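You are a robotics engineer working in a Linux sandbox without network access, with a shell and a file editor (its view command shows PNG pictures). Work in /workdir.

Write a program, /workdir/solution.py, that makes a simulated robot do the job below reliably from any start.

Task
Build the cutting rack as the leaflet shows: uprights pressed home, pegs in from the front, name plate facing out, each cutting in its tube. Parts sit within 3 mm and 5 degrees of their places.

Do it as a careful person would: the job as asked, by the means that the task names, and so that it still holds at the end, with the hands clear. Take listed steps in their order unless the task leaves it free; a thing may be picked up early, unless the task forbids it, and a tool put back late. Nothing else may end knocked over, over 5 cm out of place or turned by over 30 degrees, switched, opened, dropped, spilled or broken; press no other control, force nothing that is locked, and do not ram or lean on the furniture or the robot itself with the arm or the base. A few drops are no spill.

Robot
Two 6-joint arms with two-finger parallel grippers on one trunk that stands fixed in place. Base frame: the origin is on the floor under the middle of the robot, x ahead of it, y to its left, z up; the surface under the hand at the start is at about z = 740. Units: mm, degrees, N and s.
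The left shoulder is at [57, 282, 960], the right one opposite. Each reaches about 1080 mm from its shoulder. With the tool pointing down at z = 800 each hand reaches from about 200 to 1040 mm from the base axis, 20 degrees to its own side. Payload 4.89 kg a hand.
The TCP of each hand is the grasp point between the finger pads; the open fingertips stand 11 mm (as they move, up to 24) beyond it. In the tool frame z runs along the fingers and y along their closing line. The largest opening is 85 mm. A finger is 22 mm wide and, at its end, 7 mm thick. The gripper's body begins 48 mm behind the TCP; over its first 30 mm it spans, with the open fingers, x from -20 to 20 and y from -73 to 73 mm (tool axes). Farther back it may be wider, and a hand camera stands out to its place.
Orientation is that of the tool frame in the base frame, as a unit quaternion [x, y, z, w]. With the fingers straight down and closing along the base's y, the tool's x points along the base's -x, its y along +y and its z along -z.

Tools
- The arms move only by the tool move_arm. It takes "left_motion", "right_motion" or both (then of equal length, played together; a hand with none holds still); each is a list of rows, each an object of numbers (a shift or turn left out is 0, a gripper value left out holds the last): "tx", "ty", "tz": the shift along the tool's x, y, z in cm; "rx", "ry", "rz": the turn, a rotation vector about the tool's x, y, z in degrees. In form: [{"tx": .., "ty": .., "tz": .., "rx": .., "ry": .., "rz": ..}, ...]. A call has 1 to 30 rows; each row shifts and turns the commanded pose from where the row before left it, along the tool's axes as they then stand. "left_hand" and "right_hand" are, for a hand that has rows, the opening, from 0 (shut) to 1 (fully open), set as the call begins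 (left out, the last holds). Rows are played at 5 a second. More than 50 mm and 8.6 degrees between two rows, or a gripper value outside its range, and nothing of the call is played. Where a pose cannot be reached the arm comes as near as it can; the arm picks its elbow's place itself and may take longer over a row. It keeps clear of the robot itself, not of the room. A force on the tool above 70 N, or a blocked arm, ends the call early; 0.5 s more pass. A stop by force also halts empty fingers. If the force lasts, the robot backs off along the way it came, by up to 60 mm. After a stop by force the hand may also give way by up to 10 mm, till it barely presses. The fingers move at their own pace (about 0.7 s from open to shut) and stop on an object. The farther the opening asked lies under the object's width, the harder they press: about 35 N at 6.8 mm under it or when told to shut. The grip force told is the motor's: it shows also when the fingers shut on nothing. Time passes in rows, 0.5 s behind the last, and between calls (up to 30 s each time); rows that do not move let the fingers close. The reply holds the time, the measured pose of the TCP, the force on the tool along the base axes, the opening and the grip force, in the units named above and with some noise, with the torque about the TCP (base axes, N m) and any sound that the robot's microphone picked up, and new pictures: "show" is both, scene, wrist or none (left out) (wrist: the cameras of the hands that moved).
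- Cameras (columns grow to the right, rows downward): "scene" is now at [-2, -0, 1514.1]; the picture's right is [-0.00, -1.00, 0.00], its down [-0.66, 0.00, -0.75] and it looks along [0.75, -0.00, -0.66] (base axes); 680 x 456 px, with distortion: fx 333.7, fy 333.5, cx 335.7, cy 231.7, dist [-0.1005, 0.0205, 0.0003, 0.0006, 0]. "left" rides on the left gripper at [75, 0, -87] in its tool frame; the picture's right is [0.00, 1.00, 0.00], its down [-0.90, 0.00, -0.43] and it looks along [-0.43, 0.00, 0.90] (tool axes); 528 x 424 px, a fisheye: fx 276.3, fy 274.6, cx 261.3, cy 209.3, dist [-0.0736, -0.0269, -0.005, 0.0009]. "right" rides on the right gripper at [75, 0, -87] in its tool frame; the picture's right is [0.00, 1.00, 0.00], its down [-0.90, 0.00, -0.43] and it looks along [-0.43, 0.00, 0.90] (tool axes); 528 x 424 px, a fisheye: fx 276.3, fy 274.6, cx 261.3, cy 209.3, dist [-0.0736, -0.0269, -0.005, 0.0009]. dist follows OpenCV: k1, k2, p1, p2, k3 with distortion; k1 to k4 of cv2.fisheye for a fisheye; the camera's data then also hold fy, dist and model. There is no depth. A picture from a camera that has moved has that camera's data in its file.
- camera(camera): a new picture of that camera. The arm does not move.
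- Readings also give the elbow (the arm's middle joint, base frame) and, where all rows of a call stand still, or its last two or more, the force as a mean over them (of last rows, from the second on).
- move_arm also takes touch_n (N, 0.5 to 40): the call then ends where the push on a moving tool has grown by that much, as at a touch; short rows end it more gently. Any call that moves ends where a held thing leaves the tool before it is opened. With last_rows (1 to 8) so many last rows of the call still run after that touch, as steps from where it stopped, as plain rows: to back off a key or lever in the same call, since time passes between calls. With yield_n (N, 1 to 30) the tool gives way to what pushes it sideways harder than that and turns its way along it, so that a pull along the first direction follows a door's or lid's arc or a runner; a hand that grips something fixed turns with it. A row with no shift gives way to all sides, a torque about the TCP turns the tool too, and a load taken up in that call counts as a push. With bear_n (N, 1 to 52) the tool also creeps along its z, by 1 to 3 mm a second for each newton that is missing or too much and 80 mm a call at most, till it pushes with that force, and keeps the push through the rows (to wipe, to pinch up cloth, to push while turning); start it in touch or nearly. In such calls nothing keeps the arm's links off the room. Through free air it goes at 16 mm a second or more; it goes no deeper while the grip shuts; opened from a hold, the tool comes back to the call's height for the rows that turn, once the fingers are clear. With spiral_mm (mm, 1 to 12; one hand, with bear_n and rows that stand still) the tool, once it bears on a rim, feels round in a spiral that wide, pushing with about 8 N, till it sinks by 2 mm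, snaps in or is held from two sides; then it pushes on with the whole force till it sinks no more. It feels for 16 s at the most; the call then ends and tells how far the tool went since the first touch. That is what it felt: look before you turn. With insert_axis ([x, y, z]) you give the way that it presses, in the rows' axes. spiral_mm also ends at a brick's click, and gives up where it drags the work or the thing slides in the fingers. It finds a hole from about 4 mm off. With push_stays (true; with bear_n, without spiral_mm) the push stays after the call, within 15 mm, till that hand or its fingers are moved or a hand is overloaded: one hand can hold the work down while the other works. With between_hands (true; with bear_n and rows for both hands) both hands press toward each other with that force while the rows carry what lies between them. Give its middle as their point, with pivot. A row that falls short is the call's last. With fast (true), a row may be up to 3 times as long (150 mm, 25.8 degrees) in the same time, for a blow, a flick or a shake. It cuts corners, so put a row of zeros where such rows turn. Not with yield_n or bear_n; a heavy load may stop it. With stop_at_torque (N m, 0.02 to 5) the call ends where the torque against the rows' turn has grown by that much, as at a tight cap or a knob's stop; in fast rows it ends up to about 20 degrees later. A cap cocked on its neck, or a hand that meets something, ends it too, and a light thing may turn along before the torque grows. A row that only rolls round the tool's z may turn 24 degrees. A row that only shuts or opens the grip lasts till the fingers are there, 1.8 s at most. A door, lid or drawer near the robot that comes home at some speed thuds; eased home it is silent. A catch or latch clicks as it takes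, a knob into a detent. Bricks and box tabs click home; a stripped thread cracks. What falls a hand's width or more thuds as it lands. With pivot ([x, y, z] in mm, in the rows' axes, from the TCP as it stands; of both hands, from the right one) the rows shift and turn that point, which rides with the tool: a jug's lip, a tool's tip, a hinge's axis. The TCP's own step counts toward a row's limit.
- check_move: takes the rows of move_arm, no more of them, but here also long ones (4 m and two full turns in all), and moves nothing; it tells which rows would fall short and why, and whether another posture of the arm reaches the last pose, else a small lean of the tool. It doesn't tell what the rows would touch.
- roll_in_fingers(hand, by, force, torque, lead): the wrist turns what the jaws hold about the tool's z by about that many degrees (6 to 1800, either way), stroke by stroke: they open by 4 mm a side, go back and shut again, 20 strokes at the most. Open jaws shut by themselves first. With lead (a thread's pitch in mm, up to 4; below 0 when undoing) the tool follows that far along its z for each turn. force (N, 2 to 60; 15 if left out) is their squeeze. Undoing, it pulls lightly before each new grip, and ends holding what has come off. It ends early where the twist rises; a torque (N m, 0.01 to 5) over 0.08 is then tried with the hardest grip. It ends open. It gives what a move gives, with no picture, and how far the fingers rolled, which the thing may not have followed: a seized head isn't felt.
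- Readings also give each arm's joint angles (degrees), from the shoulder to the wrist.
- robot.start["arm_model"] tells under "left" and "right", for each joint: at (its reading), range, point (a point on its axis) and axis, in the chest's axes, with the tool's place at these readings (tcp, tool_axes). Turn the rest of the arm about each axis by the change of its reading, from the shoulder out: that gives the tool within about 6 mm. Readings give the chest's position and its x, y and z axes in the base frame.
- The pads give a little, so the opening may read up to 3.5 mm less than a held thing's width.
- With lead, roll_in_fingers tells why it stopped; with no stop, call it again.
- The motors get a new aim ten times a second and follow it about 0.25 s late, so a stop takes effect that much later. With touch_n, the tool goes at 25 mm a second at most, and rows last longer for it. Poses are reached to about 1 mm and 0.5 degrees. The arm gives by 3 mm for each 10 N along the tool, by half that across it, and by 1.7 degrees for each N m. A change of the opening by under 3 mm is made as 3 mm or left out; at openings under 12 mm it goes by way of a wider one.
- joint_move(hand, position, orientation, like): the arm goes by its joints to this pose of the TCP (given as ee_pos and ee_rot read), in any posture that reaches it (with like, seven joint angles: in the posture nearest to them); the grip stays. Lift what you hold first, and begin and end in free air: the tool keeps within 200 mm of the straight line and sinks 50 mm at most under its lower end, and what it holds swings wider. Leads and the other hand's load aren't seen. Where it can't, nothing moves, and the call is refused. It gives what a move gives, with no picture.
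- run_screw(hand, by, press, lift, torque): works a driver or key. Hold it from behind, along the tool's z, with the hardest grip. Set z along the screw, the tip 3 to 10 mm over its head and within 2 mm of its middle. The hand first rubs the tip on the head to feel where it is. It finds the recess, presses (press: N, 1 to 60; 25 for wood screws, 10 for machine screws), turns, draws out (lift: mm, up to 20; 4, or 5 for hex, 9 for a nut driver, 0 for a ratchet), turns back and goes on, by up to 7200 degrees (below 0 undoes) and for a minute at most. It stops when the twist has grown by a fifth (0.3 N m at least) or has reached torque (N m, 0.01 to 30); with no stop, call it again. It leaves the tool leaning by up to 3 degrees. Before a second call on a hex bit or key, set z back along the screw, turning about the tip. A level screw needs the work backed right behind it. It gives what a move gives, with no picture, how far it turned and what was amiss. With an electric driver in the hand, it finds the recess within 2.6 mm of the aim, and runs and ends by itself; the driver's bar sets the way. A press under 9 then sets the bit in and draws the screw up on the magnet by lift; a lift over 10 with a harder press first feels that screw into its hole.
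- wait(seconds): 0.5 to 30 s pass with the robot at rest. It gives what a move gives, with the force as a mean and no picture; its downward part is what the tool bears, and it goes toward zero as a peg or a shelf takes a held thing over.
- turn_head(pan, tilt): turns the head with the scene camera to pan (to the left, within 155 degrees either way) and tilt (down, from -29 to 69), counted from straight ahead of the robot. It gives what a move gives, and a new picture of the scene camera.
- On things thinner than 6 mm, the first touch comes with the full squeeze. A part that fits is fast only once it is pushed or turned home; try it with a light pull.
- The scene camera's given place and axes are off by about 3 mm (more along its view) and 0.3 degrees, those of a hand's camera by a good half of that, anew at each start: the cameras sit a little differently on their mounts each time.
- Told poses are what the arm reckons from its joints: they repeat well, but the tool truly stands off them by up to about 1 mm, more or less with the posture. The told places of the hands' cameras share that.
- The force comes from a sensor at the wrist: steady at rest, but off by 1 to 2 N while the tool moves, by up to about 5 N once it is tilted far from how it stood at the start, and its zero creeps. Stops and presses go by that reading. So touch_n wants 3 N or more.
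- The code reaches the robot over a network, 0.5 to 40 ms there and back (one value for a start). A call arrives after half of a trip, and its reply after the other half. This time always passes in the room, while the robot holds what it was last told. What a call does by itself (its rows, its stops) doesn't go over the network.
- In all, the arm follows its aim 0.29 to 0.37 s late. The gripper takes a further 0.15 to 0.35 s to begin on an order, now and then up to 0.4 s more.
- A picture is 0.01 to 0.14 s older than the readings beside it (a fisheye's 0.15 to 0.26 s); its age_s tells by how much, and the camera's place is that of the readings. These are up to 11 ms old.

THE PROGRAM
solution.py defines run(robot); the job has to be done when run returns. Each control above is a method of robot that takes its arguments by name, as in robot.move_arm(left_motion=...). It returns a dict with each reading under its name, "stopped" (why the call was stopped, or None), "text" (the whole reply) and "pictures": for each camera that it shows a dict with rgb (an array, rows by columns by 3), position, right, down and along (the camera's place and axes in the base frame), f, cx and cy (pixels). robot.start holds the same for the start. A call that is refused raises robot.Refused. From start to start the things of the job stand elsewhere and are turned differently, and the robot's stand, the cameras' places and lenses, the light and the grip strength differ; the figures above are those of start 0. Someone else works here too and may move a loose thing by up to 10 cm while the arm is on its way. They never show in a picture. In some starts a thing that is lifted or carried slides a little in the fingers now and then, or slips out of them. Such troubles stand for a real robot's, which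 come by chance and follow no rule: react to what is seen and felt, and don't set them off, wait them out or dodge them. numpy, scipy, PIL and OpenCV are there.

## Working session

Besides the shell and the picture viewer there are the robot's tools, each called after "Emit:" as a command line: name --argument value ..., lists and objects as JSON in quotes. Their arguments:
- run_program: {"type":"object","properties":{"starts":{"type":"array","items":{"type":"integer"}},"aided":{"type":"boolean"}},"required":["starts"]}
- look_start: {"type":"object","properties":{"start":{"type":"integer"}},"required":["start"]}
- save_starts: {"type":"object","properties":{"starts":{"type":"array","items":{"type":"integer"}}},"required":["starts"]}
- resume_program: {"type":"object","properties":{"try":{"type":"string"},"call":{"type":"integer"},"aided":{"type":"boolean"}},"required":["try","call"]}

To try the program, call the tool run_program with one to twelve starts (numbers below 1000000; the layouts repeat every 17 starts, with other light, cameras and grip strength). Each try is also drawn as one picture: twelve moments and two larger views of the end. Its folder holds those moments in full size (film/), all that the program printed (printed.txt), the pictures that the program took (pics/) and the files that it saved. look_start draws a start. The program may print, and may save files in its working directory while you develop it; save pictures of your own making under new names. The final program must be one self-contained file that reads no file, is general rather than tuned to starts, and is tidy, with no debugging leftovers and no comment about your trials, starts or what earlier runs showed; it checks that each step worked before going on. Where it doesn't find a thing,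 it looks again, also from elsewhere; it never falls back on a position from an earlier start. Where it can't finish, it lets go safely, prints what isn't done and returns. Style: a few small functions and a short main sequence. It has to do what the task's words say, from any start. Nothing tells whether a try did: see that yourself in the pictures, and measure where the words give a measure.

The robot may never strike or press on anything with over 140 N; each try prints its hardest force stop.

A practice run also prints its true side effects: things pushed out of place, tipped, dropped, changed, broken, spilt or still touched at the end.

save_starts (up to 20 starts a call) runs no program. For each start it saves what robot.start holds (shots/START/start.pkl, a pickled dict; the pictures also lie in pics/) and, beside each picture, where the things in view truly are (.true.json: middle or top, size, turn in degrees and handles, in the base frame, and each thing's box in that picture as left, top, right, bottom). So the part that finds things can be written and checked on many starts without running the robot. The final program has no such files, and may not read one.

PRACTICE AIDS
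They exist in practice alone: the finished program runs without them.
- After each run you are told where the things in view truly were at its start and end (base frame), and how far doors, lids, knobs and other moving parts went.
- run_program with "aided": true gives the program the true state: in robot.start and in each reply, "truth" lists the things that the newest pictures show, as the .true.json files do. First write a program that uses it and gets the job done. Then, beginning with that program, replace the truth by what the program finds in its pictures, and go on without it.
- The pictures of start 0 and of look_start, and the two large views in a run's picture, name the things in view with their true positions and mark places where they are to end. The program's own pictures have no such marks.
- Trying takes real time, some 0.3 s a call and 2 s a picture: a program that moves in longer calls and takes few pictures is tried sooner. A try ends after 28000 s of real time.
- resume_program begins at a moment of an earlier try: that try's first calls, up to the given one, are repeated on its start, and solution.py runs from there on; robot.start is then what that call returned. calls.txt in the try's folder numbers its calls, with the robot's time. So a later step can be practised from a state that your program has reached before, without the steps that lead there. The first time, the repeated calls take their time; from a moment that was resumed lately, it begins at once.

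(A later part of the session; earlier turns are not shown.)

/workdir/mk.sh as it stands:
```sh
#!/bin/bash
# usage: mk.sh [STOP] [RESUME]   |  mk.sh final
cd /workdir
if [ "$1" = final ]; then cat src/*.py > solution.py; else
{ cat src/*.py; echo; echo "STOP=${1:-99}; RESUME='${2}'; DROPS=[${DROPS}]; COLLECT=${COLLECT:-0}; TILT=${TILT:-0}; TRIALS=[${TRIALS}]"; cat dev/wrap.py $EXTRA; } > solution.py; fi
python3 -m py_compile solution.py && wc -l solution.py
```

View /workdir/runs/066_start272/film.png

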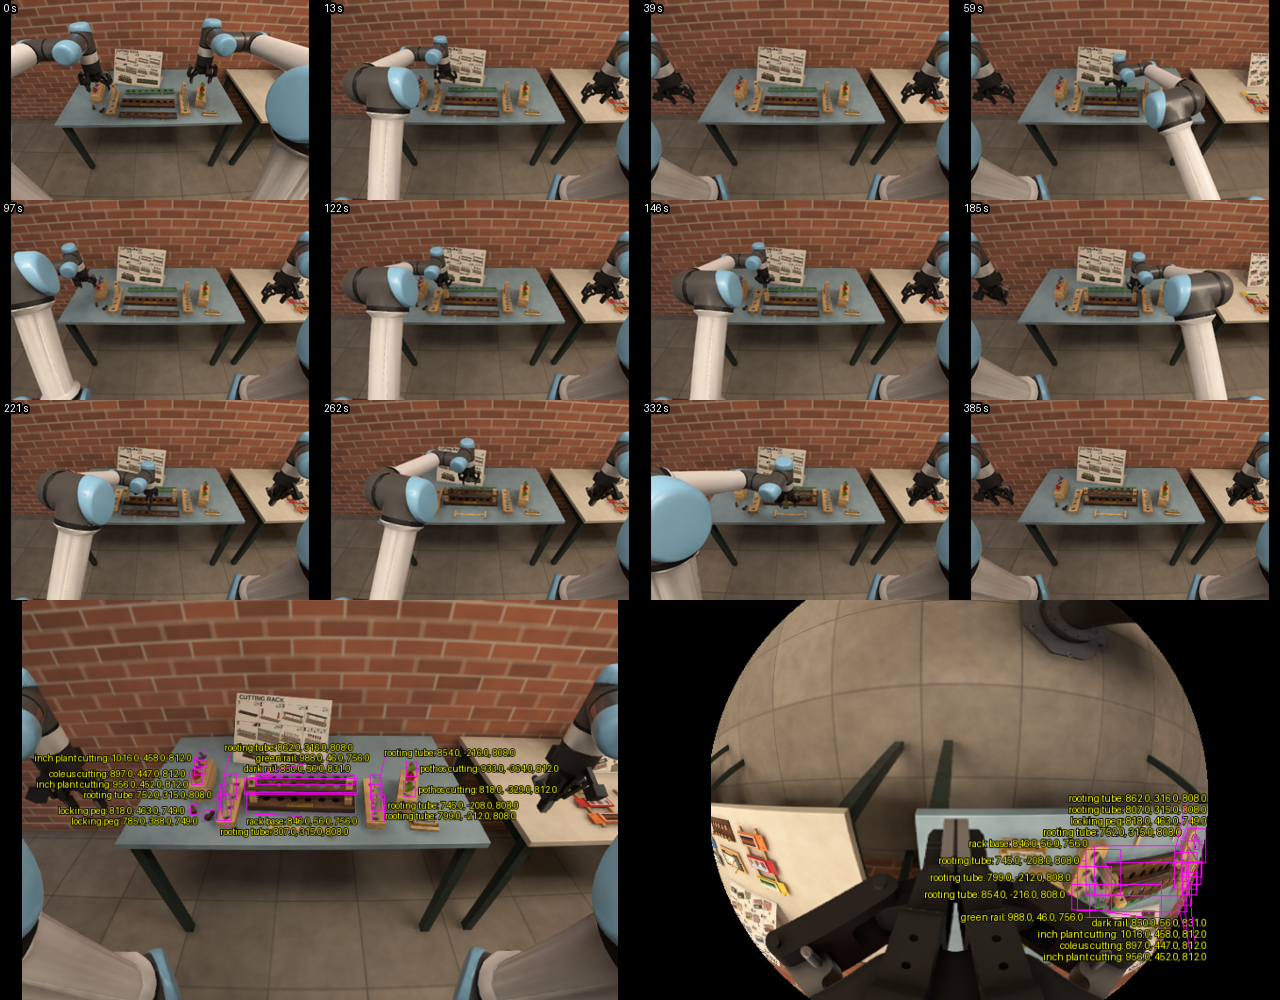

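```bash
cd /workdir && cp solution.py tmp/solution_066.py && rm -rf tmp/src_c12a && cp -r src tmp/src_c12a && ls runs/066_start272 runs/066_start272/pics | head -120 && sed -n 120,202p runs/066_start272/calls.txt | cut -c1-220; cat dev/seq.py; cat dev/sp.py
```

```text
runs/066_start272:
calls.txt
film
film.png
pics
printed.txt
solution.py

runs/066_start272/pics:
000_left.json
000_left.png
000_right.json
000_right.png
000_scene.json
000_scene.png
004_scene.json
004_scene.png
008_left.json
008_left.png
012_left.json
012_left.png
015_left.json
015_left.png
019_left.json
019_left.png
023_left.json
023_left.png
026_left.json
026_left.png
032_right.json
032_right.png
035_right.json
035_right.png
039_right.json
039_right.png
043_right.json
043_right.png
047_right.json
047_right.png
050_right.json
050_right.png
055_left.json
055_left.png
059_left.json
059_left.png
064_left.json
064_left.png
069_left.json
069_left.png
075_left.json
075_left.png
079_left.json
079_left.png
090_left.json
090_left.png
102_left.json
102_left.png
108_right.json
108_right.png
113_right.json
113_right.png
119_right.json
119_right.png
122_right.json
122_right.png
127_right.json
127_right.png
138_right.json
138_right.png
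143_left.json
143_left.png
148_left.json
148_left.png
152_left.json
152_left.png
158_left.json
158_left.png
161_left.json
161_left.png
169_left.json
169_left.png
176_left.json
176_left.png
179_left.json
179_left.png
182_left.json
182_left.png
185_left.json
185_left.png
188_left.json
188_left.png
193_right.json
193_right.png
198_left.json
198_left.png
201_left.json
201_left.png
204_left.json
204_left.png
208_left.json
208_left.png
212_right.json
212_right.png
217_left.json
217_left.png
220_left.json
220_left.png
223_left.json
223_left.png
227_left.json
227_left.png
231_right.json
231_right.png
236_left.json
236_left.png
120 221.3 s move_arm
121 222.3 s wait
122 222.4 s camera
123 223.3 s move_arm
124 227.5 s move_arm
125 228.5 s wait
126 228.6 s camera
127 229.4 s move_arm
128 231.6 s move_arm
129 233.8 s move_arm
130 234.8 s wait
131 234.9 s camera
132 237.2 s move_arm
133 238.2 s wait
134 238.3 s camera
135 239.4 s move_arm
136 244.1 s move_arm
137 245.0 s move_arm
138 246.0 s wait
139 247.5 s move_arm
140 248.5 s wait
141 248.5 s camera
142 253.8 s move_arm
143 255.0 s move_arm
144 257.7 s move_arm
145 261.6 s move_arm
146 262.6 s wait
147 262.6 s camera
148 263.8 s move_arm
149 264.9 s wait
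150 264.9 s camera
151 266.7 s move_arm
152 267.7 s wait
153 267.7 s camera
154 269.8 s move_arm
155 270.8 s wait
156 270.8 s camera
157 273.1 s move_arm
158 274.2 s wait
159 274.2 s camera
160 279.7 s move_arm
161 284.8 s move_arm
162 285.9 s wait
163 285.9 s camera
164 291.0 s move_arm
165 295.7 s move_arm
166 296.8 s wait
167 296.8 s camera
168 303.9 s move_arm
169 304.9 s wait
170 304.9 s camera
171 307.1 s move_arm
172 308.1 s wait
173 308.1 s camera
174 310.4 s move_arm
175 311.4 s wait
176 311.4 s camera
177 316.6 s move_arm
178 321.3 s move_arm
179 322.3 s wait
180 322.3 s camera
181 327.1 s move_arm
182 331.6 s move_arm
183 332.6 s wait
184 332.6 s camera
185 342.1 s move_arm
186 343.2 s wait
187 343.2 s camera
188 345.3 s move_arm
189 346.3 s wait
190 346.3 s camera
191 348.6 s move_arm
192 349.6 s wait
193 349.6 s camera
194 355.2 s move_arm
195 360.7 s move_arm
196 361.7 s wait
197 361.7 s camera
198 367.3 s move_arm
199 372.4 s move_arm
200 373.4 s wait
201 373.4 s camera
202 385.0 s move_arm
import glob,json,sys,numpy as np
d=glob.glob(f'/workdir/runs/{sys.argv[1]}')[0]; lo,hi=map(int,sys.argv[2:4]); out=[]
for f in sorted(glob.glob(d+'/pics/*.json')):
    n=f.split('/')[-1][:-5]; i=int(n.split('_')[0])
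    if lo<=i<=hi:
        j=json.load(open(f)); p,r,dn,a=(np.array(j[k]) for k in ('position','right','down','along'))
        x=-.903*dn-.43*a; z=-.43*dn+.903*a; t=p-75*x+87*z
        out.append(f'{i}{n.split("_")[1][0]}:'+','.join(f'{v:.0f}' for v in t))
print('  '.join(out))
# show pics: sp.py run:id ...
import glob,sys,cv2,os,numpy as np
k=float(os.environ.get('K',1.5)); n=int(os.environ.get('N',4)); c=eval(os.environ.get('C','0,424,0,528')); T=[]
for a in sys.argv[1:]:
    r,i=a.split(':'); im=cv2.imread(glob.glob(f'/workdir/runs/{r}/pics/{int(i):03d}_*.png')[0])[::-1,::-1][c[0]:c[1],c[2]:c[3]]
    im=cv2.resize(im,None,fx=k,fy=k,interpolation=cv2.INTER_CUBIC); cv2.putText(im,a[-7:],(4,16),0,.55,(255,255,255),1); T.append(im)
while len(T)%n: T.append(0*T[0])
cv2.imwrite('/workdir/tmp/a.png',np.vstack([np.hstack(T[i:i+n]) for i in range(0,len(T),n)]))
```

```bash
cd /workdir && python3 dev/seq.py 066_start272 140 260; K=1.2 N=3 python3 dev/sp.py 066_start272:{158,161,169,176,179,182}; cat ev.sh ev2.sh; cat dev/wrap.py
```

```text
143l:849,55,894  148l:719,52,838  152l:719,53,769  158l:719,52,798  161l:775,55,896  169l:850,54,898  176l:826,55,940  179l:826,55,940  182l:826,55,940  185l:825,184,940  188l:916,59,940  193r:827,-76,940  198l:716,55,939  201l:721,59,940  204l:722,189,941  208l:831,58,940  212r:724,-71,940  217l:610,58,939  220l:915,54,941  223l:932,180,940  227l:925,79,940  231r:927,-81,940  236l:821,50,938
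#!/bin/bash
# events of a run
for f in /workdir/runs/$1*/log.txt; do echo "## $(basename $(dirname $f)) steps $(grep -c '=== STEP' $f) $(tail -1 $f)"; grep 'TROUBLE\|RECOVER\|SPIRAL\|!! [a-z]\|thud\|Error' $f | grep -v 'it sank and' | cut -c1-${2:-140}; done
#!/bin/bash
# condensed story from step $2 on
for f in /workdir/runs/$1*/log.txt; do echo "## $(basename $(dirname $f)) $(tail -1 $f)"; sed -n "/=== STEP ${2:-0} /,\$p" $f | grep 'TROUBLE\|RECOVERED\|TRACE\|PICK\|PLACE\|INJECTED\|Error\|search' | sed -e 's/|[0-9]*\]//' -e 's/ o [0-9]* at \[[^]]*\]//' -e 's/ yaw -*[0-9]* spare.*//' -e 's/  */ /g' | grep -v 'RECOVERED None' | cut -c1-${3:-110}; done


# ======================= DEV HARNESS =======================
import pickle as _pk, io as _io, time as _time, traceback as _tb, os as _os, sys as _sys
_KINDS={k.name:k for k in globals().values() if isinstance(k,Kind)}
_S=dict(n=0,clock=0,fit=0,log=None,job=None,t0=_time.time())
np.set_printoptions(precision=1,suppress=True,linewidth=200)
def _log(*a):
    if _S['log']: _S['log'].write(f"[{_S['n']}|{_S['clock']:.0f}] "+' '.join(map(str,a))+'\n'); _S['log'].flush()
def _p(T): return ' '.join(f'{v:.1f}' for v in T[:3,3])+' / '+' '.join(f'{v:.2f}' for v in rotvec(T))
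class _Robot:
    def __init__(s,r): s._r=r; s.start=r.start; s.Refused=r.Refused
    def __getattr__(s,name):
        f=getattr(s._r,name)
        def call(**kw):
            rep=f(**kw); _S['n']+=1; _S['clock']=rep.get('clock',_S['clock']); _S['rep']=rep if 'clock' in rep else _S.get('rep')
            if rep.get('truth'): _S['truth']=rep['truth']
            if (rep.get('stopped') and 'as much as was asked' not in rep['stopped']) or 'sound' in rep['text'] or 'heard' in rep['text']: _log('  !!',(rep.get('stopped') or '')[:150],'|',[l for l in rep['text'].split('\n') if 'sound' in l or 'heard' in l])
            _S['text']=rep['text']
            return rep
        return call
class _Pk(_pk.Pickler):
    def persistent_id(s,o):
        if isinstance(o,Kind): return ('kind',o.name)
        if isinstance(o,_Robot): return ('robot',)
        if isinstance(o,type) and globals().get(o.__name__) is o and o.__module__==Kind.__module__: return ('class',o.__name__)
class _Un(_pk.Unpickler):
    def persistent_load(s,i): return _KINDS[i[1]] if i[0]=='kind' else globals()[i[1]] if i[0]=='class' else _S.get('robot')
def _view_state(v): return dict(lens={**v.lens,'rgb':cv2.imencode('.png',v.lens['rgb'])[1]},pose=v.pose,hands=v.hands)
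def _wrap(cls,name,before=None,after=None):
    if not hasattr(cls,name): return
    f=getattr(cls,name)
    def g(*a,**k):
        c=before(*a,**k) if before else None
        try: r=f(*a,**k)
        except Trouble as e:
            if not getattr(e,'seen',0): _log('TROUBLE in',name,':',e); e.seen=1
            raise
        if after: after(r,c,*a,**k)
        return r
    setattr(cls,name,g)
def _after_follow(r,c,s,path,**o):
    rep=_S['rep']; h=s.side
    if h+'_hand' in o: _log(f"  {h[0]} grip {o[h+'_hand']*85:.1f} ->",s.opening,rep[h+'_grip_force'],'F',rep[h+'_ft_force'],r or '')
    elif o or r or distance(s.pose,path[-1])>4: _log(f'  {h[0]} move',*(f'{k}={v}' for k,v in o.items()),'err',s.pose[:3,3]-path[-1][:3,3],f'{rotvec(s.pose@inv(path[-1]))[2]:.2f}yaw F',rep[h+'_ft_force'],'T%.2f'%rep[h+'_torque'][2],s.opening,(r or '')[:18])
def _after_look(v,c,s,*a):
    v.id=_S['n']; _pk.dump(_view_state(v),open(f'v{v.id}.pkl','wb'))
def _before_fit(b,t,views,spread,frame=None,**k):
    if not _S.get('searching'):
        with open(f"f{_S['fit']}.pkl",'wb') as f: _Pk(f).dump((b,t,[getattr(v,'id',0) for v in views],spread,frame))
    return t.pose
def _after_fit(r,c,b,t,views,spread,frame=None,**k):
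    if _S.get('searching'): return
    F=at(*c[:3,3]) if frame is None else frame; d=inv(F)@t.pose@inv(c)@F
    _log(f"  fit{_S['fit']} v{getattr(views[0],'id',0)} {t.kind.name}{' HELD' if isinstance(t.seat.owner,Arm) else ''} sup {float(r):.2f} d {_p(d)}"+(f'  at {t.pose[0,3]:.1f} {t.pose[1,3]:.1f} {yaw_of(t.pose):.2f}' if t.seat.owner is None else '')); _S['fit']+=1
def _before_search(b,t,views,*a,**k):
    with open(f"s{_S['n']}_{b.things.index(t)}.pkl",'wb') as f: _Pk(f).dump((b,t,[getattr(v,'id',0) for v in views],a,k))
    _S['searching']=1
def _after_search(r,c,b,t,*a,**k):
    _S['searching']=0; _log('  search',t.kind.name,r,_p(t.pose))
def _plan_txt(p,part):
    T=part.pose@p.tool; return f'{p.arm.side} cost {p.cost:.1f} w {p.width} o {p.opening} at {p.tool[:3,3]} z {np.round(T[:3,2],2).tolist()} yaw {yaw_of(T@DOWN):.0f} spare {float(p.arm.spare(T)):.0f}'
_wrap(Arm,'follow',after=_after_follow); _wrap(Arm,'look',after=_after_look); _wrap(Job,'head_view',after=_after_look)
_wrap(Bench,'fit',_before_fit,_after_fit); _wrap(Bench,'search',_before_search,_after_search)
def _before_trace(b,t,views,last):
    with open(f"t{_S['n']}.pkl",'wb') as f: _Pk(f).dump((b,t,[v.id for v in views],last))
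    _S['searching']=1
def _after_trace(r,c,b,t,*a):
    _S['searching']=0; _log('  TRACE',t.kind.name,r,apply(t.pose,t.kind.middle),'up',np.round(t.pose[2,:3],2).tolist())
_wrap(Bench,'trace',_before_trace,_after_trace)
_wrap(Job,'pick',lambda j,p,part,*a:_log('PICK',part.kind.name,part.plant or '',part.pose[:3,3],_plan_txt(p,part)))
_wrap(Job,'place',lambda j,p,part,seat,*a:_log('PLACE',part.kind.name,seat.pose[:3,3]))
_wrap(Job,'calibrate',after=lambda r,c,j,arm,*a:_log('MOUNT',arm.side,_p(arm.mount)))
for _n in ('travel','locate','check_hold','press','survey','next_move','find'): _wrap(Job,_n)
_wrap(Job,'recover',lambda j,p,part,*a:_log('RECOVER',part.kind.name),lambda r,c,j,p,part,*a:_log('RECOVERED',part.seat.owner and part.seat.owner.kind.name,_p(part.pose)))
_wrap(Arm,'feel_in',after=lambda r,c,a:_log('SPIRAL',[l for l in _S['text'].split(chr(10)) if 'first touch' in l],(_S['rep']['stopped'] or '')[28:90]))
_install=Job.install
def _inst(j,kind,*a,**k):
    i=_S.get('i',0); _S['i']=i+1
    if RESUME and i<_S['skip']: return j.done[i]
    with open(f'ck{i}.pkl','wb') as f: _Pk(f).dump((j,_S['n']))
    _log(f"=== STEP {i} {kind.name} (resume call {_S['n']}) real {_time.time()-_S['t0']:.0f}")
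    if i>=STOP: raise KeyboardInterrupt
    return _install(j,kind,*a,**k)
Job.install=_inst
_run=run
def run(robot):
    _S['log']=open('log.txt','w'); r=_S['robot']=_Robot(robot); _S['t0']=_time.time()
    if RESUME:
        j,_S['n']=_Un(open(RESUME,'rb')).load(); _S['skip']=len(j.done)
        Job.__init__=lambda s,robot: s.__dict__.update(j.__dict__); Job.survey=lambda s:None
    try: _run(r)
    except KeyboardInterrupt: pass
    except Exception: _log(_tb.format_exc()); print(_tb.format_exc().split(chr(10))[-2])
    _log('END real',round(_time.time()-_S['t0']))
# ---- injected drops
_travel=Job.travel
def _travel_drop(j,arm,goal):
    load=[t for t in j.bench.things if t.seat.owner is arm]; step=_S.get('i',0)-1
    if not load or step not in DROPS or step in _S.setdefault('dropped',set()): return _travel(j,arm,goal)
    _S['dropped'].add(step); part=load[0]; path=plan_route(j.bench,arm,goal)
    rng=np.random.default_rng(int(abs(j.base.pose[:2,3]).sum()*1000)+step)
    k=int(rng.integers(0,max(1,len(path)-2))); w=arm.opening
    if TILT:
        k=int(len(path)*rng.uniform(.3,.7)); arm.follow(path[:k]); up=at(z=max(0,TABLE+(70 if part.kind is UPRIGHT else 0)-lowest(part.boxes)))@arm.pose
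        if part.kind is UPRIGHT: up=pose((*(j.base.pose@at(-10,arm.sign*100))[:2,3],up[2,3]),rotvec(up))
        else:
            c=max((j.base.pose@at(x,y,10) for x in (-140,-120,-100,-80) for y in range(-420,0,20)),key=lambda c:gaps((c@box(1,1,1))[None],j.bench.boxes(without=load)).min())
            up=pose((*c[:2,3],TABLE+70),rotvec(up))
        _travel(j,arm,turn((rng.uniform(-25,25),rng.choice([-20,20]),0),up[:3,3])@up); path=[arm.pose]*9; k=0
    if k: arm.follow(path[:k])
    arm.follow(path[k:k+3],**{arm.side+'_hand':min(1,(w+9)/85)}); arm.grip(max(0,w-8))
    _log('INJECTED DROP',part.kind.name,k,len(path),_p(part.pose))
    if COLLECT:
        c=part.pose[:3,3]; j.bench.things.remove(part); arm.grip(85)
        vs=[j.look_at(c+np.array((dx,dy,0))) for dx,dy in ((0,0),(0,130),(110,0),(0,-130),(-110,0))]
        with open(f'drop{step}.pkl','wb') as f: _Pk(f).dump((j,part.kind,part.pose,[v.id for v in vs],_S['n']))
        raise _Skip
    raise Trouble('a move ended early: injected drop')
Job.travel=_travel_drop
class _Skip(Exception): pass
_inst2=Job.install
def _inst3(j,kind,*a,**k):
    try: return _inst2(j,kind,*a,**k)
    except _Skip: return None
    except Trouble as e:
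        if not DROPS or _S['i']-1 not in (0,4,5): raise
        print('step failed:',e); j.bench.things=[t for t in j.bench.things if t.kind is not kind or t in j.done or distance(t.pose,_S.get('first',{}).get(t,t.pose))<5]
Job.install=_inst3
_wrap(Job,'survey',after=lambda r,c,j:_S.update(first={t:t.pose for t in j.bench.things}))
```

View /workdir/tmp/a.png

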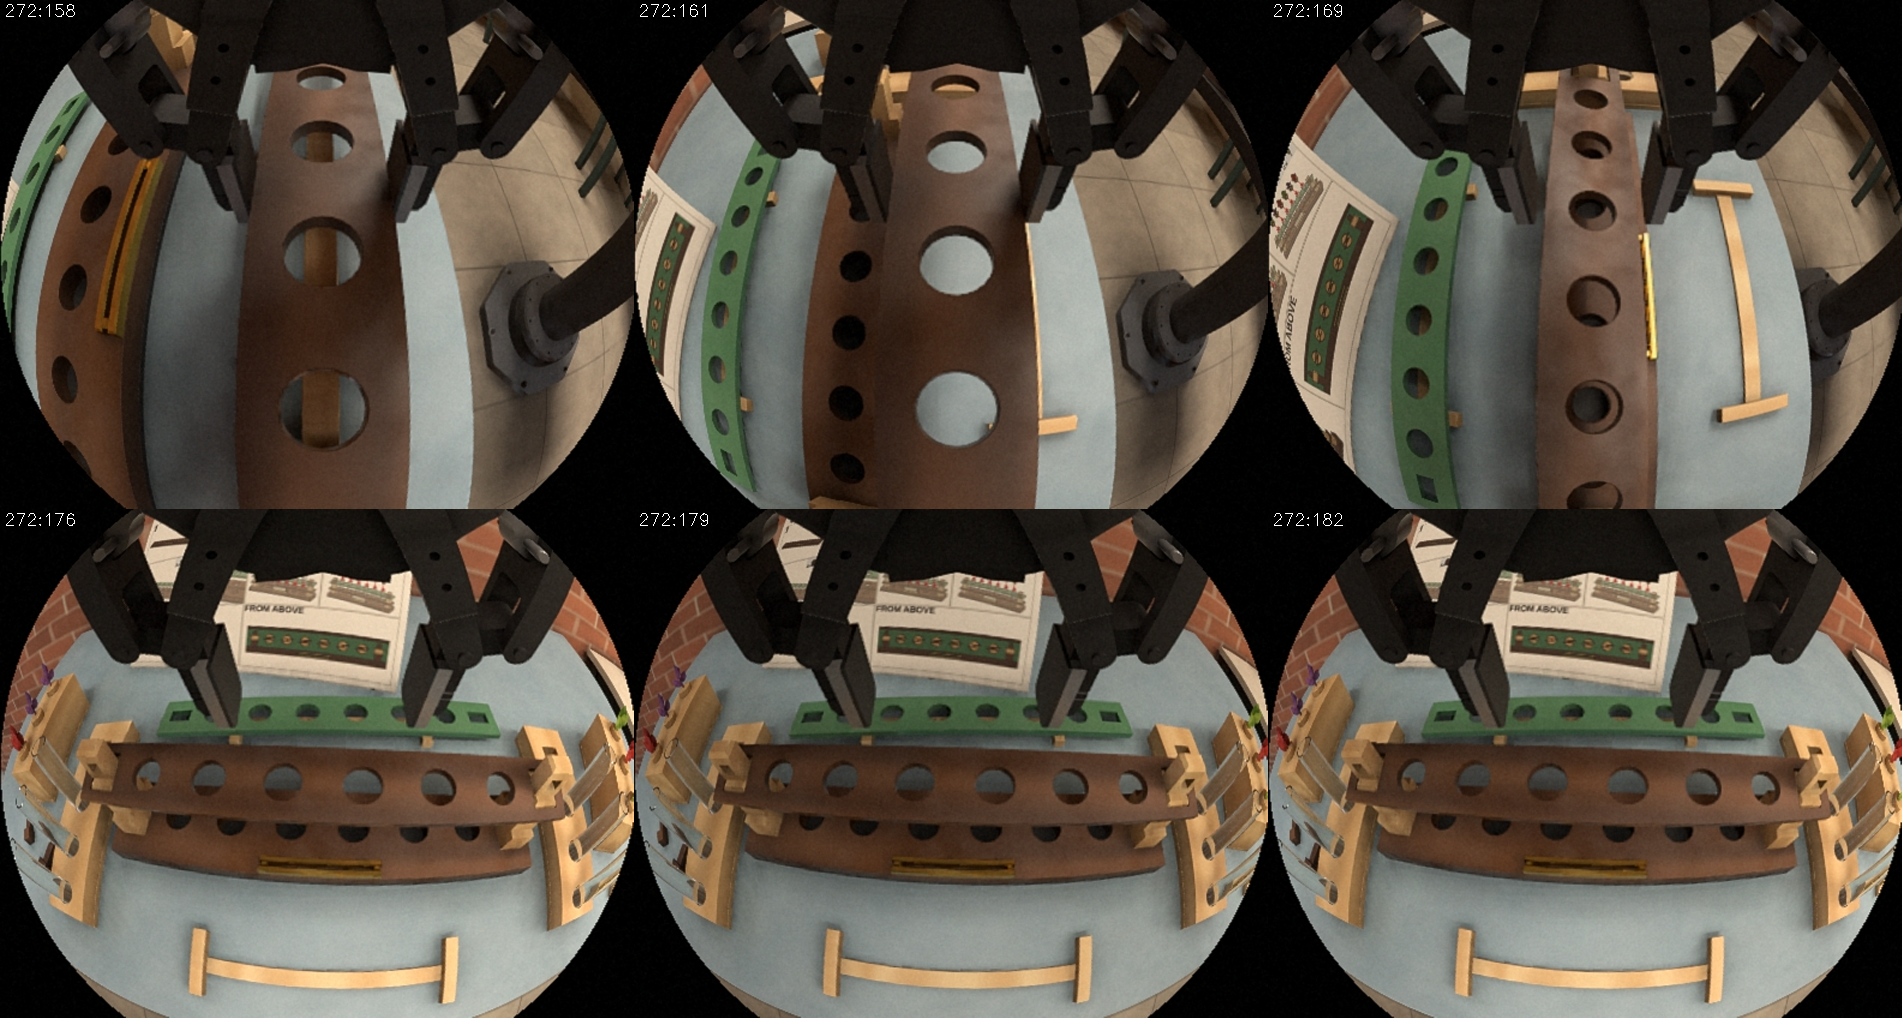

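```bash
cd /workdir && python3 dev/seq.py 066_start274 330 700
```

```text
331l:681,359,770  336l:804,181,941  339l:669,354,941  342l:669,483,941  345l:778,353,940  349l:669,223,940  352l:558,352,941  357l:762,387,840  361l:762,387,771  366l:763,387,799  369l:777,173,885  375l:792,176,873  378l:816,179,873  382l:816,179,943  386l:790,456,838  391l:790,456,769  396l:789,456,797  399l:663,155,799  405l:663,155,838  411r:662,156,839  415r:664,154,769  420r:664,155,798  423r:818,-175,884  429r:834,-171,869  432r:846,-169,869  437r:855,-168,869  442r:855,-168,869  447r:855,-168,869  453r:817,-172,869  456r:818,-174,879  461r:827,-173,868  464r:789,-177,867  467r:818,-174,878  472r:828,-172,867  475r:832,-172,868  478r:836,-171,868  481r:836,-171,868  485r:836,-171,868  488r:799,-176,867  491r:663,154,794  499r:661,154,838  504r:846,-166,942  509l:653,156,941  512l:653,287,941  515l:763,156,939  518l:654,27,940  521l:544,156,940  527r:664,155,840  531r:665,155,769  536r:666,154,798  542r:848,-167,941  545r:756,-59,941  550l:755,72,939  554r:866,-59,940  557r:756,-189,940  560r:646,-59,941
```

```bash
cd /workdir && K=2 N=4 C=90,290,150,380 python3 dev/sp.py 066_start274:{420,423,429,432,437,442,447,453,456,461,464,467,472,475,478,485}; cp tmp/a.png tmp/b.png;  K=1.2 N=3 python3 dev/sp.py 066_start274:{531,536,542,545,550,560}
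```

```text
(no output)
```

View /workdir/tmp/b.png

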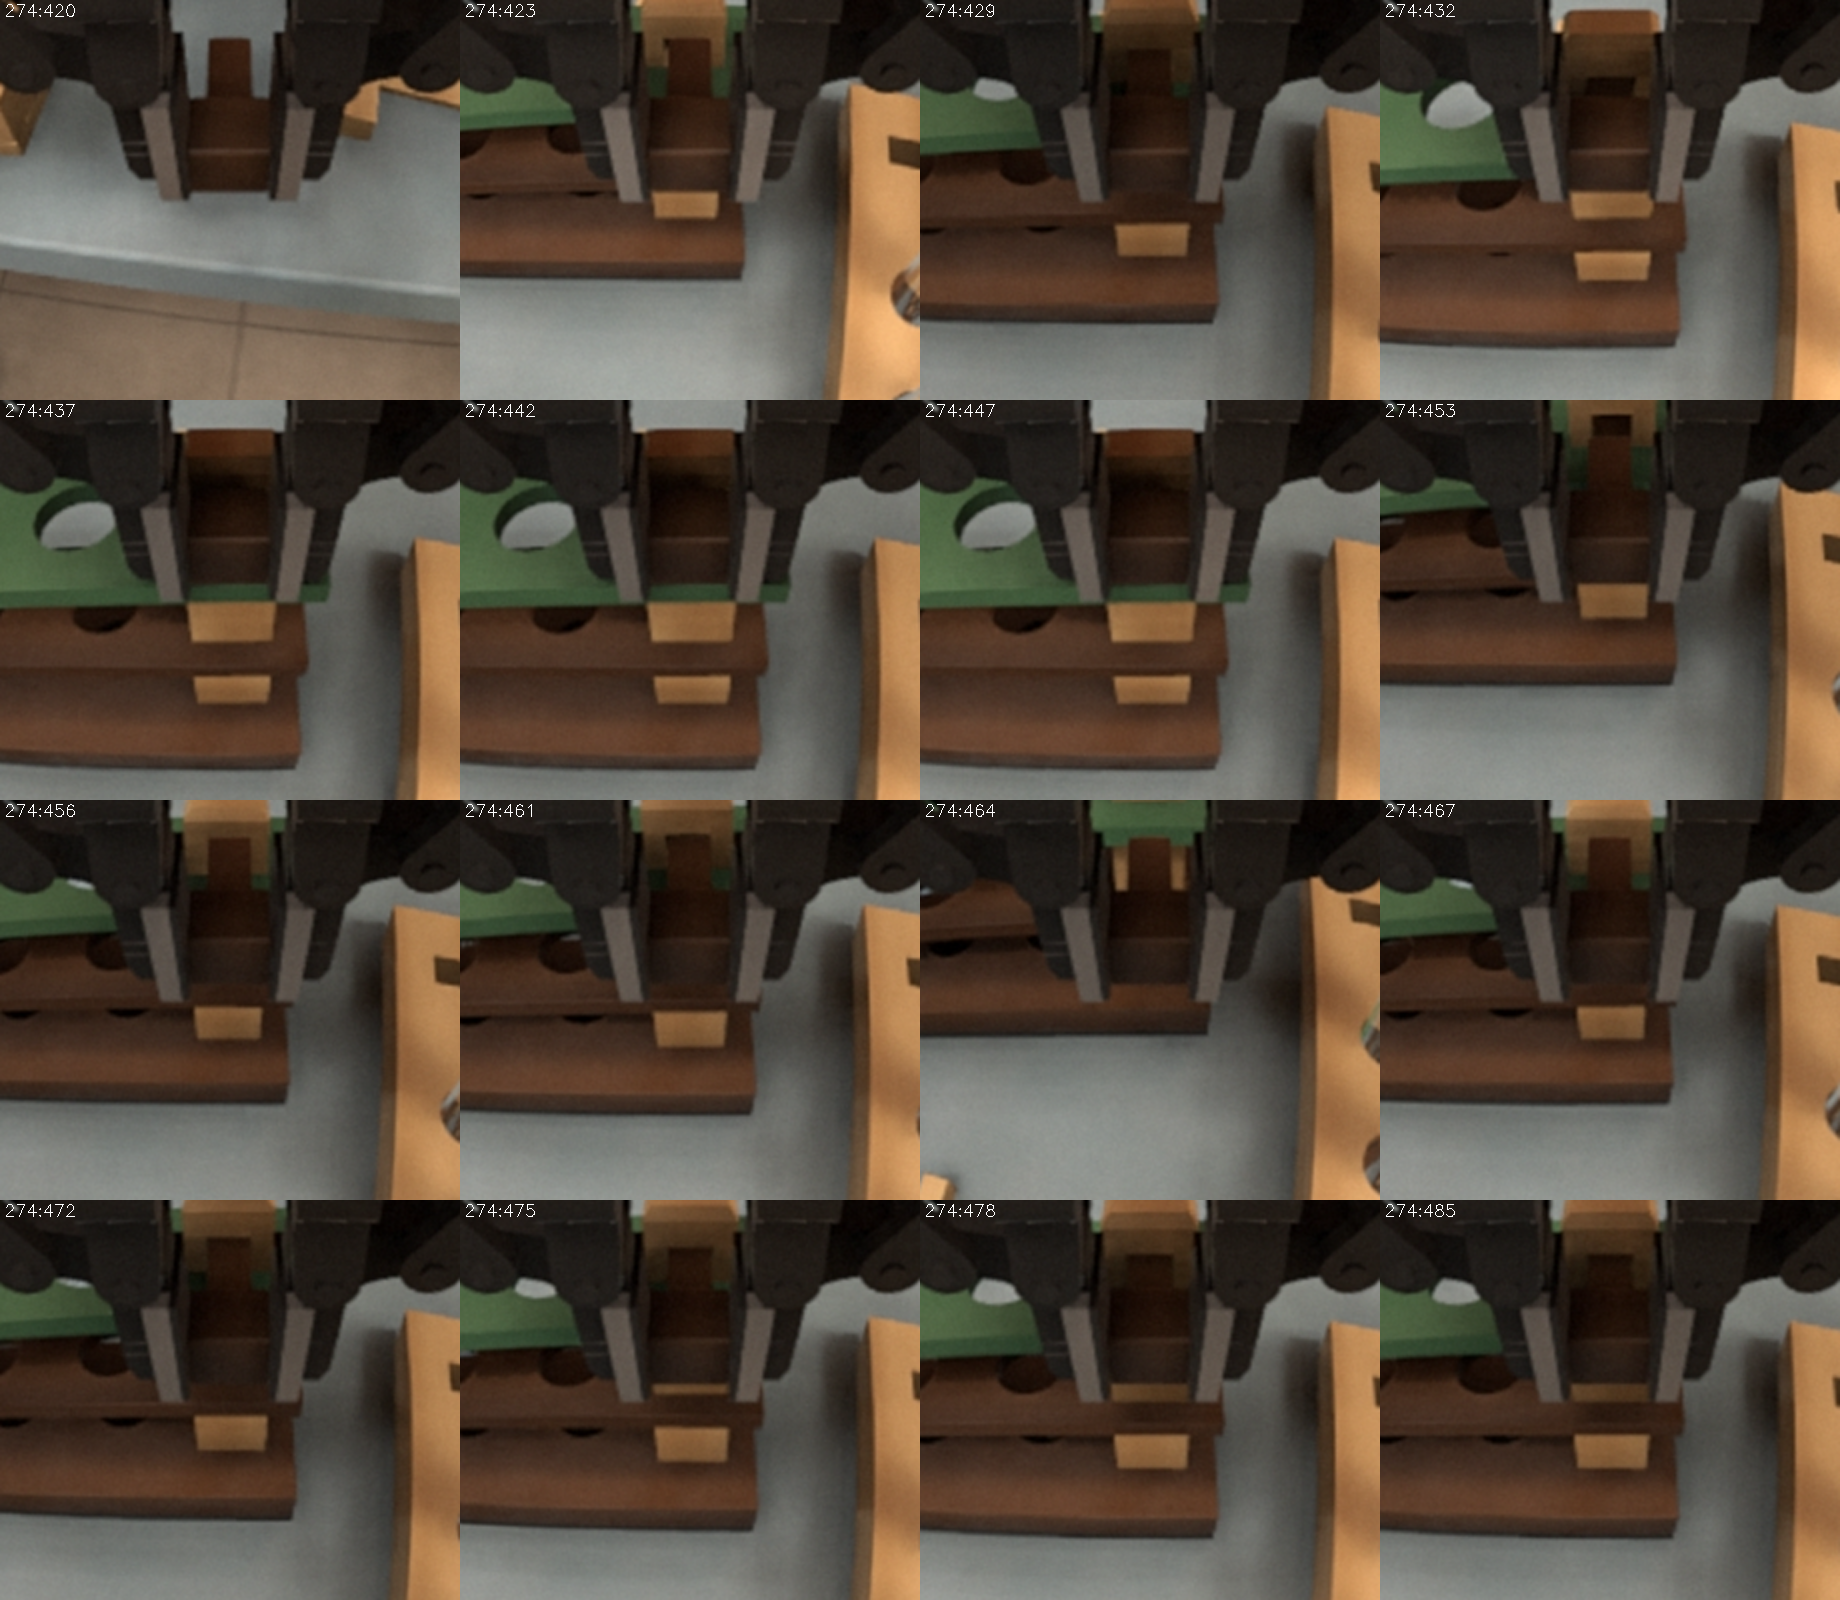

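View /workdir/tmp/a.png

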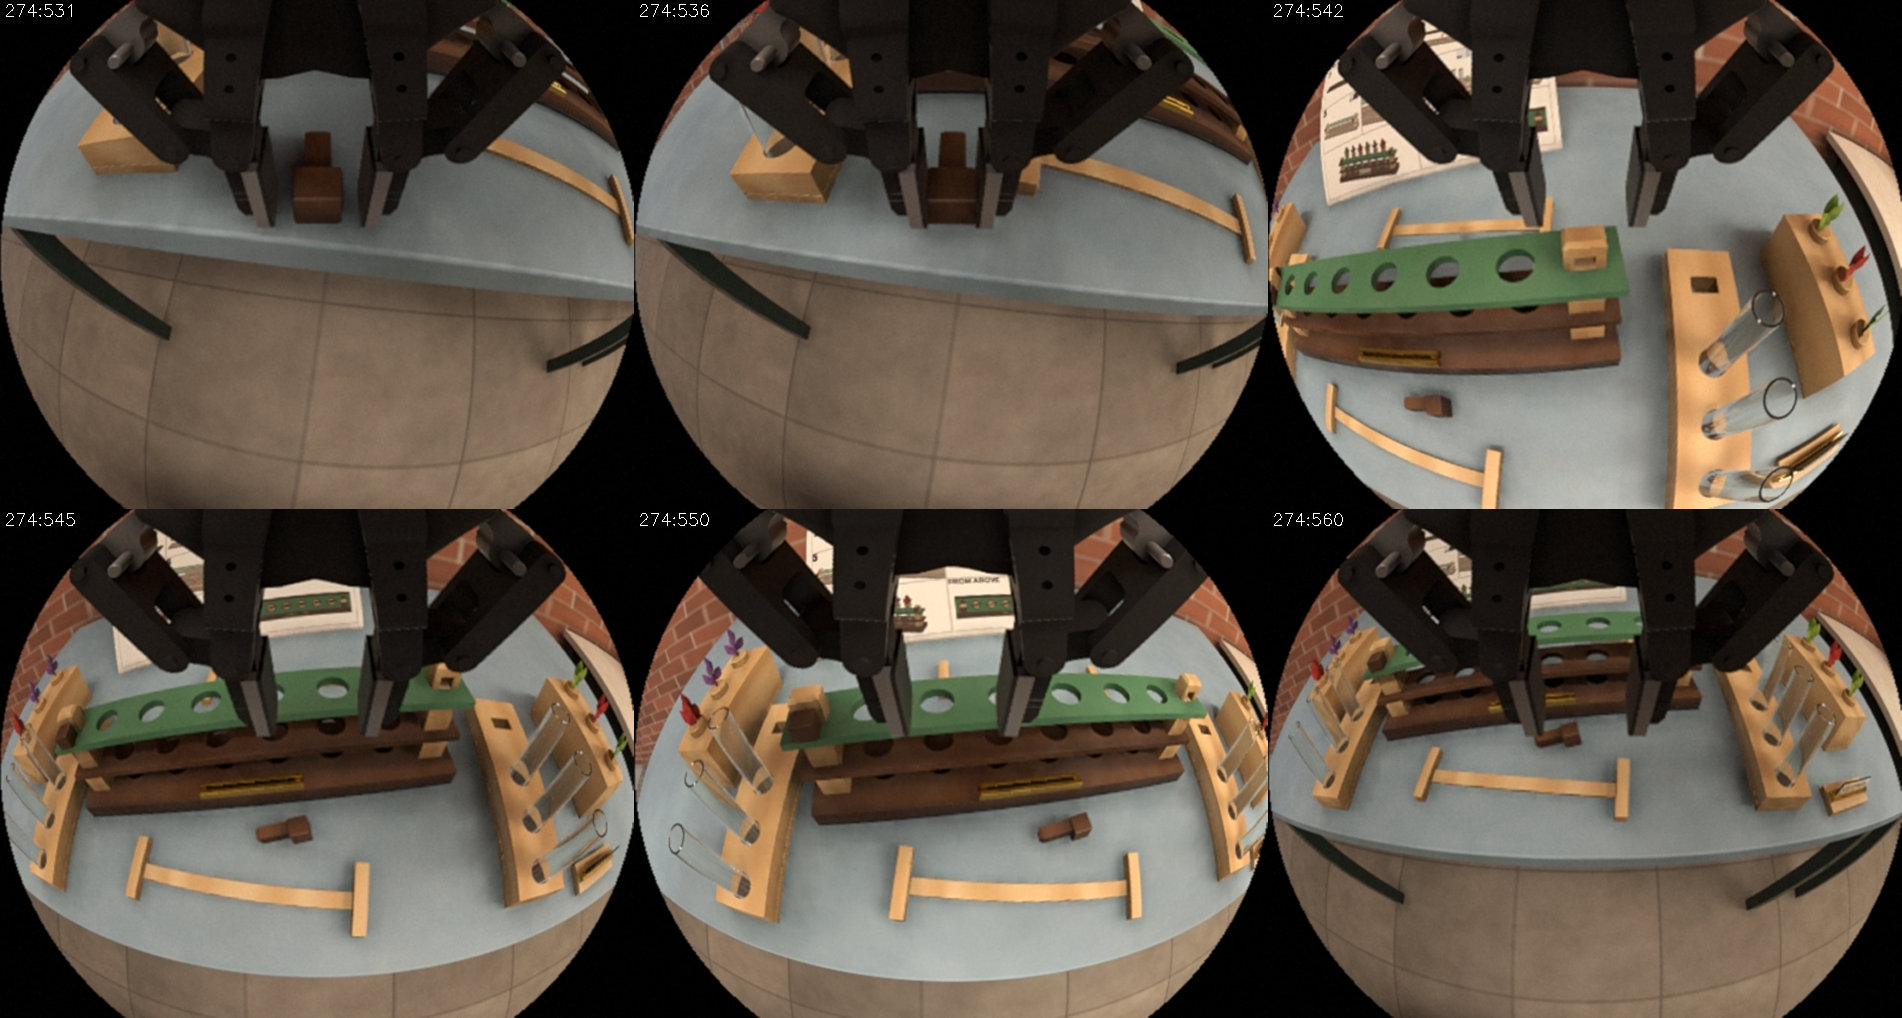

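```bash
cd /workdir && ./mk.sh 6 && ls dev && cat dev/sf.py | head -40
```

```text
1559 solution.py
base.py
c1.py
c2.py
c3.py
cl.py
cl2.py
cl3.py
col.py
dl.py
e1.py
e2.py
e3.py
e4.py
e5.py
e6.py
e7.py
e_.py
e_c9a.py
e_c9b.py
e_c9c.py
e_c9d.py
e_c9e.py
ed.py
ends.py
exp1.py
exp2.py
exp3.py
exp4.py
exp5.py
exp6.py
exp7.py
exp8.py
exp9.py
fit.py
lib.py
m1.py
m2.py
m3.py
m4.py
mklay.py
seq.py
sf.py
sp.py
sv.py
t1.py
t10.py
t11.py
t12.py
t13.py
t14.py
t15.py
t16.py
t17.py
t18.py
t19.py
t2.py
t20.py
t21.py
t22.py
t23.py
t24.py
t25.py
t26.py
t27.py
t28.py
t29.py
t30.py
t31.py
t32.py
t33.py
t34.py
t35.py
t40.py
t41.py
t42.py
t43.py
t44.py
t45.py
t46.py
t47.py
t5.py
t6.py
t7.py
t8.py
t9.py
thud.py
v1.py
view.py
wrap.py
x1.py
# show fits: sf.py run idx... ; crop around thing, raw | overlay
from lib import *
run=glob.glob(f'/workdir/runs/{sys.argv[1]}*')[0]; rows=[]; k=float(os.environ.get('K',3)); w=int(os.environ.get('W',260))
for i in sys.argv[2:]:
    b,t,ids,spread,frame=ul(f'{run}/f{i}.pkl'); v=lv(f'{run}/v{ids[0]}.pkl')
    t2=KINDS[t.kind.name]; sup=b.fit(t,[v],spread,frame)
    E=np.concatenate([x.edges for x in b.family(t)]); E=visible_edges(v,E,grown(b.boxes(),-1.5)); print(i,t.kind.name,len(E),round(float(sup),2))
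    raw=cv2.resize(v.lens['rgb'],None,fx=k,fy=k,interpolation=cv2.INTER_CUBIC); P=E[:,0].mean(0) if len(E) else t.pose[:3,3]
    rows.append(stack([crop(raw,v,P,k,w),crop(overlay(v,E,k,raw.copy()),v,P,k,w)],int(os.environ.get('AX',0))))
save('/workdir/tmp/a.png',stack(rows,1-int(os.environ.get('AX',0))))
```

Emit:
run_program --starts '[272,274,265]'

```text
start 272: the program ran to its end; ended at 474 s after 344 calls; force stops 0; side effects: none; picture: runs/067_start272/film.png
truly, at the start (base frame, mm): rack base middle [846.0, 56.0, 756.0], turned -93.0 degrees; locking peg middle [785.0, 388.0, 749.0], turned -108.0 degrees; locking peg middle [818.0, 463.0, 749.0], turned -63.0 degrees; dark rail middle [720.0, 54.0, 756.0], turned -93.0 degrees; green rail middle [988.0, 46.0, 756.0], turned -90.0 degrees; rooting tube middle [752.0, 315.0, 808.0], turned -90.0 degrees; pothos cutting middle [818.0, -329.0, 812.0], turned -107.0 degrees; rooting tube middle [807.0, 315.0, 808.0], turned -90.0 degrees; inch plant cutting middle [1016.0, 458.0, 812.0], turned -85.0 degrees; rooting tube middle [862.0, 316.0, 808.0], turned -90.0 degrees; coleus cutting middle [897.0, 447.0, 812.0], turned -85.0 degrees; rooting tube middle [745.0, -208.0, 808.0], turned -94.0 degrees; pothos cutting middle [933.0, -364.0, 812.0], turned -107.0 degrees; rooting tube middle [800.0, -212.0, 808.0], turned -94.0 degrees; inch plant cutting middle [956.0, 452.0, 812.0], turned -85.0 degrees; rooting tube middle [854.0, -216.0, 808.0], turned -94.0 degrees
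truly, at the end (base frame, mm): rack base middle [846.0, 56.0, 756.0], turned -93.0 degrees; locking peg middle [856.0, 230.0, 851.0], turned -92.0 degrees; locking peg middle [841.0, -119.0, 851.0], turned -92.0 degrees; dark rail middle [851.0, 55.0, 793.0], turned -92.0 degrees; green rail middle [851.0, 55.0, 838.0], turned -92.0 degrees; rooting tube middle [752.0, 315.0, 808.0], turned -90.0 degrees; pothos cutting middle [818.0, -329.0, 812.0], turned -107.0 degrees; rooting tube middle [807.0, 315.0, 808.0], turned -90.0 degrees; inch plant cutting middle [1016.0, 458.0, 812.0], turned -85.0 degrees; rooting tube middle [862.0, 316.0, 808.0], turned -90.0 degrees; coleus cutting middle [897.0, 447.0, 812.0], turned -85.0 degrees; rooting tube middle [745.0, -208.0, 808.0], turned -94.0 degrees; pothos cutting middle [933.0, -364.0, 812.0], turned -107.0 degrees; rooting tube middle [800.0, -212.0, 808.0], turned -94.0 degrees; inch plant cutting middle [956.0, 452.0, 812.0], turned -85.0 degrees; rooting tube middle [854.0, -216.0, 808.0], turned -94.0 degrees

start 274: the program ran to its end; ended at 749 s after 477 calls; force stops 0; side effects: none; picture: runs/067_start274/film.png
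truly, at the start (base frame, mm): rack base middle [852.0, 7.0, 756.0], turned -83.0 degrees; locking peg middle [698.0, 351.0, 749.0], turned -116.0 degrees; locking peg middle [806.0, 466.0, 749.0], turned -60.0 degrees; dark rail middle [728.0, 12.0, 756.0], turned -95.0 degrees; green rail middle [992.0, -19.0, 756.0], turned -89.0 degrees; rooting tube middle [708.0, 264.0, 808.0], turned -90.0 degrees; pothos cutting middle [809.0, -419.0, 812.0], turned -83.0 degrees; rooting tube middle [763.0, 264.0, 808.0], turned -90.0 degrees; inch plant cutting middle [979.0, 358.0, 812.0], turned -92.0 degrees; rooting tube middle [818.0, 264.0, 808.0], turned -90.0 degrees; coleus cutting middle [859.0, 362.0, 812.0], turned -92.0 degrees; rooting tube middle [716.0, -268.0, 808.0], turned -92.0 degrees; pothos cutting middle [929.0, -404.0, 812.0], turned -83.0 degrees; rooting tube middle [771.0, -270.0, 808.0], turned -92.0 degrees; inch plant cutting middle [919.0, 360.0, 812.0], turned -92.0 degrees; rooting tube middle [826.0, -272.0, 808.0], turned -92.0 degrees
truly, at the end (base frame, mm): rack base middle [852.0, 7.0, 756.0], turned -83.0 degrees; locking peg middle [834.0, 182.0, 851.0], turned -83.0 degrees; locking peg middle [876.0, -167.0, 851.0], turned -83.0 degrees; dark rail middle [856.0, 7.0, 793.0], turned -83.0 degrees; green rail middle [857.0, 7.0, 838.0], turned -83.0 degrees; rooting tube middle [708.0, 264.0, 808.0], turned -90.0 degrees; pothos cutting middle [809.0, -419.0, 812.0], turned -83.0 degrees; rooting tube middle [763.0, 264.0, 808.0], turned -90.0 degrees; inch plant cutting middle [979.0, 358.0, 812.0], turned -92.0 degrees; rooting tube middle [818.0, 264.0, 808.0], turned -90.0 degrees; coleus cutting middle [859.0, 362.0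, 812.0], turned -92.0 degrees; rooting tube middle [716.0, -268.0, 808.0], turned -92.0 degrees; pothos cutting middle [929.0, -404.0, 812.0], turned -83.0 degrees; rooting tube middle [771.0, -270.0, 808.0], turned -92.0 degrees; inch plant cutting middle [919.0, 360.0, 812.0], turned -92.0 degrees; rooting tube middle [826.0, -272.0, 808.0], turned -92.0 degrees
A move ended early: stopped in row 6 (left hand): the held thing left the tool; the commanded pose is now the measured one; trying again
A move ended early: stopped in row 8 (right hand): the held thing left the tool; the commanded pose is now the measured one; trying again
The peg is not where it was; trying again

start 265: the program ran to its end; ended at 516 s after 354 calls; force stops 0; side effects: none; picture: runs/067_start265/film.png
truly, at the start (base frame, mm): rack base middle [854.0, 4.0, 756.0], turned -98.0 degrees; locking peg middle [810.0, 408.0, 749.0], turned -101.0 degrees; locking peg middle [707.0, 337.0, 749.0], turned -55.0 degrees; dark rail middle [720.0, 6.0, 756.0], turned -92.0 degrees; green rail middle [979.0, 16.0, 756.0], turned -89.0 degrees; rooting tube middle [730.0, 265.0, 808.0], turned -90.0 degrees; pothos cutting middle [822.0, -411.0, 812.0], turned -77.0 degrees; rooting tube middle [785.0, 265.0, 808.0], turned -90.0 degrees; inch plant cutting middle [1031.0, 382.0, 812.0], turned -79.0 degrees; rooting tube middle [840.0, 265.0, 808.0], turned -90.0 degrees; coleus cutting middle [913.0, 360.0, 812.0], turned -79.0 degrees; rooting tube middle [777.0, -255.0, 808.0], turned -96.0 degrees; pothos cutting middle [939.0, -384.0, 812.0], turned -77.0 degrees; rooting tube middle [832.0, -260.0, 808.0], turned -96.0 degrees; inch plant cutting middle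 [972.0, 371.0, 812.0], turned -79.0 degrees; rooting tube middle [886.0, -266.0, 808.0], turned -96.0 degrees
truly, at the end (base frame, mm): rack base middle [854.0, 4.0, 756.0], turned -98.0 degrees; locking peg middle [832.0, -169.0, 851.0], turned -98.0 degrees; locking peg middle [882.0, 177.0, 851.0], turned -97.0 degrees; dark rail middle [859.0, 3.0, 793.0], turned -98.0 degrees; green rail middle [859.0, 4.0, 838.0], turned -98.0 degrees; rooting tube middle [730.0, 265.0, 808.0], turned -90.0 degrees; pothos cutting middle [822.0, -411.0, 812.0], turned -77.0 degrees; rooting tube middle [785.0, 265.0, 808.0], turned -90.0 degrees; inch plant cutting middle [1031.0, 382.0, 812.0], turned -79.0 degrees; rooting tube middle [840.0, 265.0, 808.0], turned -90.0 degrees; coleus cutting middle [913.0, 360.0, 812.0], turned -79.0 degrees; rooting tube middle [777.0, -255.0, 808.0], turned -96.0 degrees; pothos cutting middle [939.0, -384.0, 812.0], turned -77.0 degrees; rooting tube middle [832.0, -260.0, 808.0], turned -96.0 degrees; inch plant cutting middle [972.0, 371.0, 812.0], turned -79.0 degrees; rooting tube middle [886.0, -266.0, 808.0], turned -96.0 degrees
```

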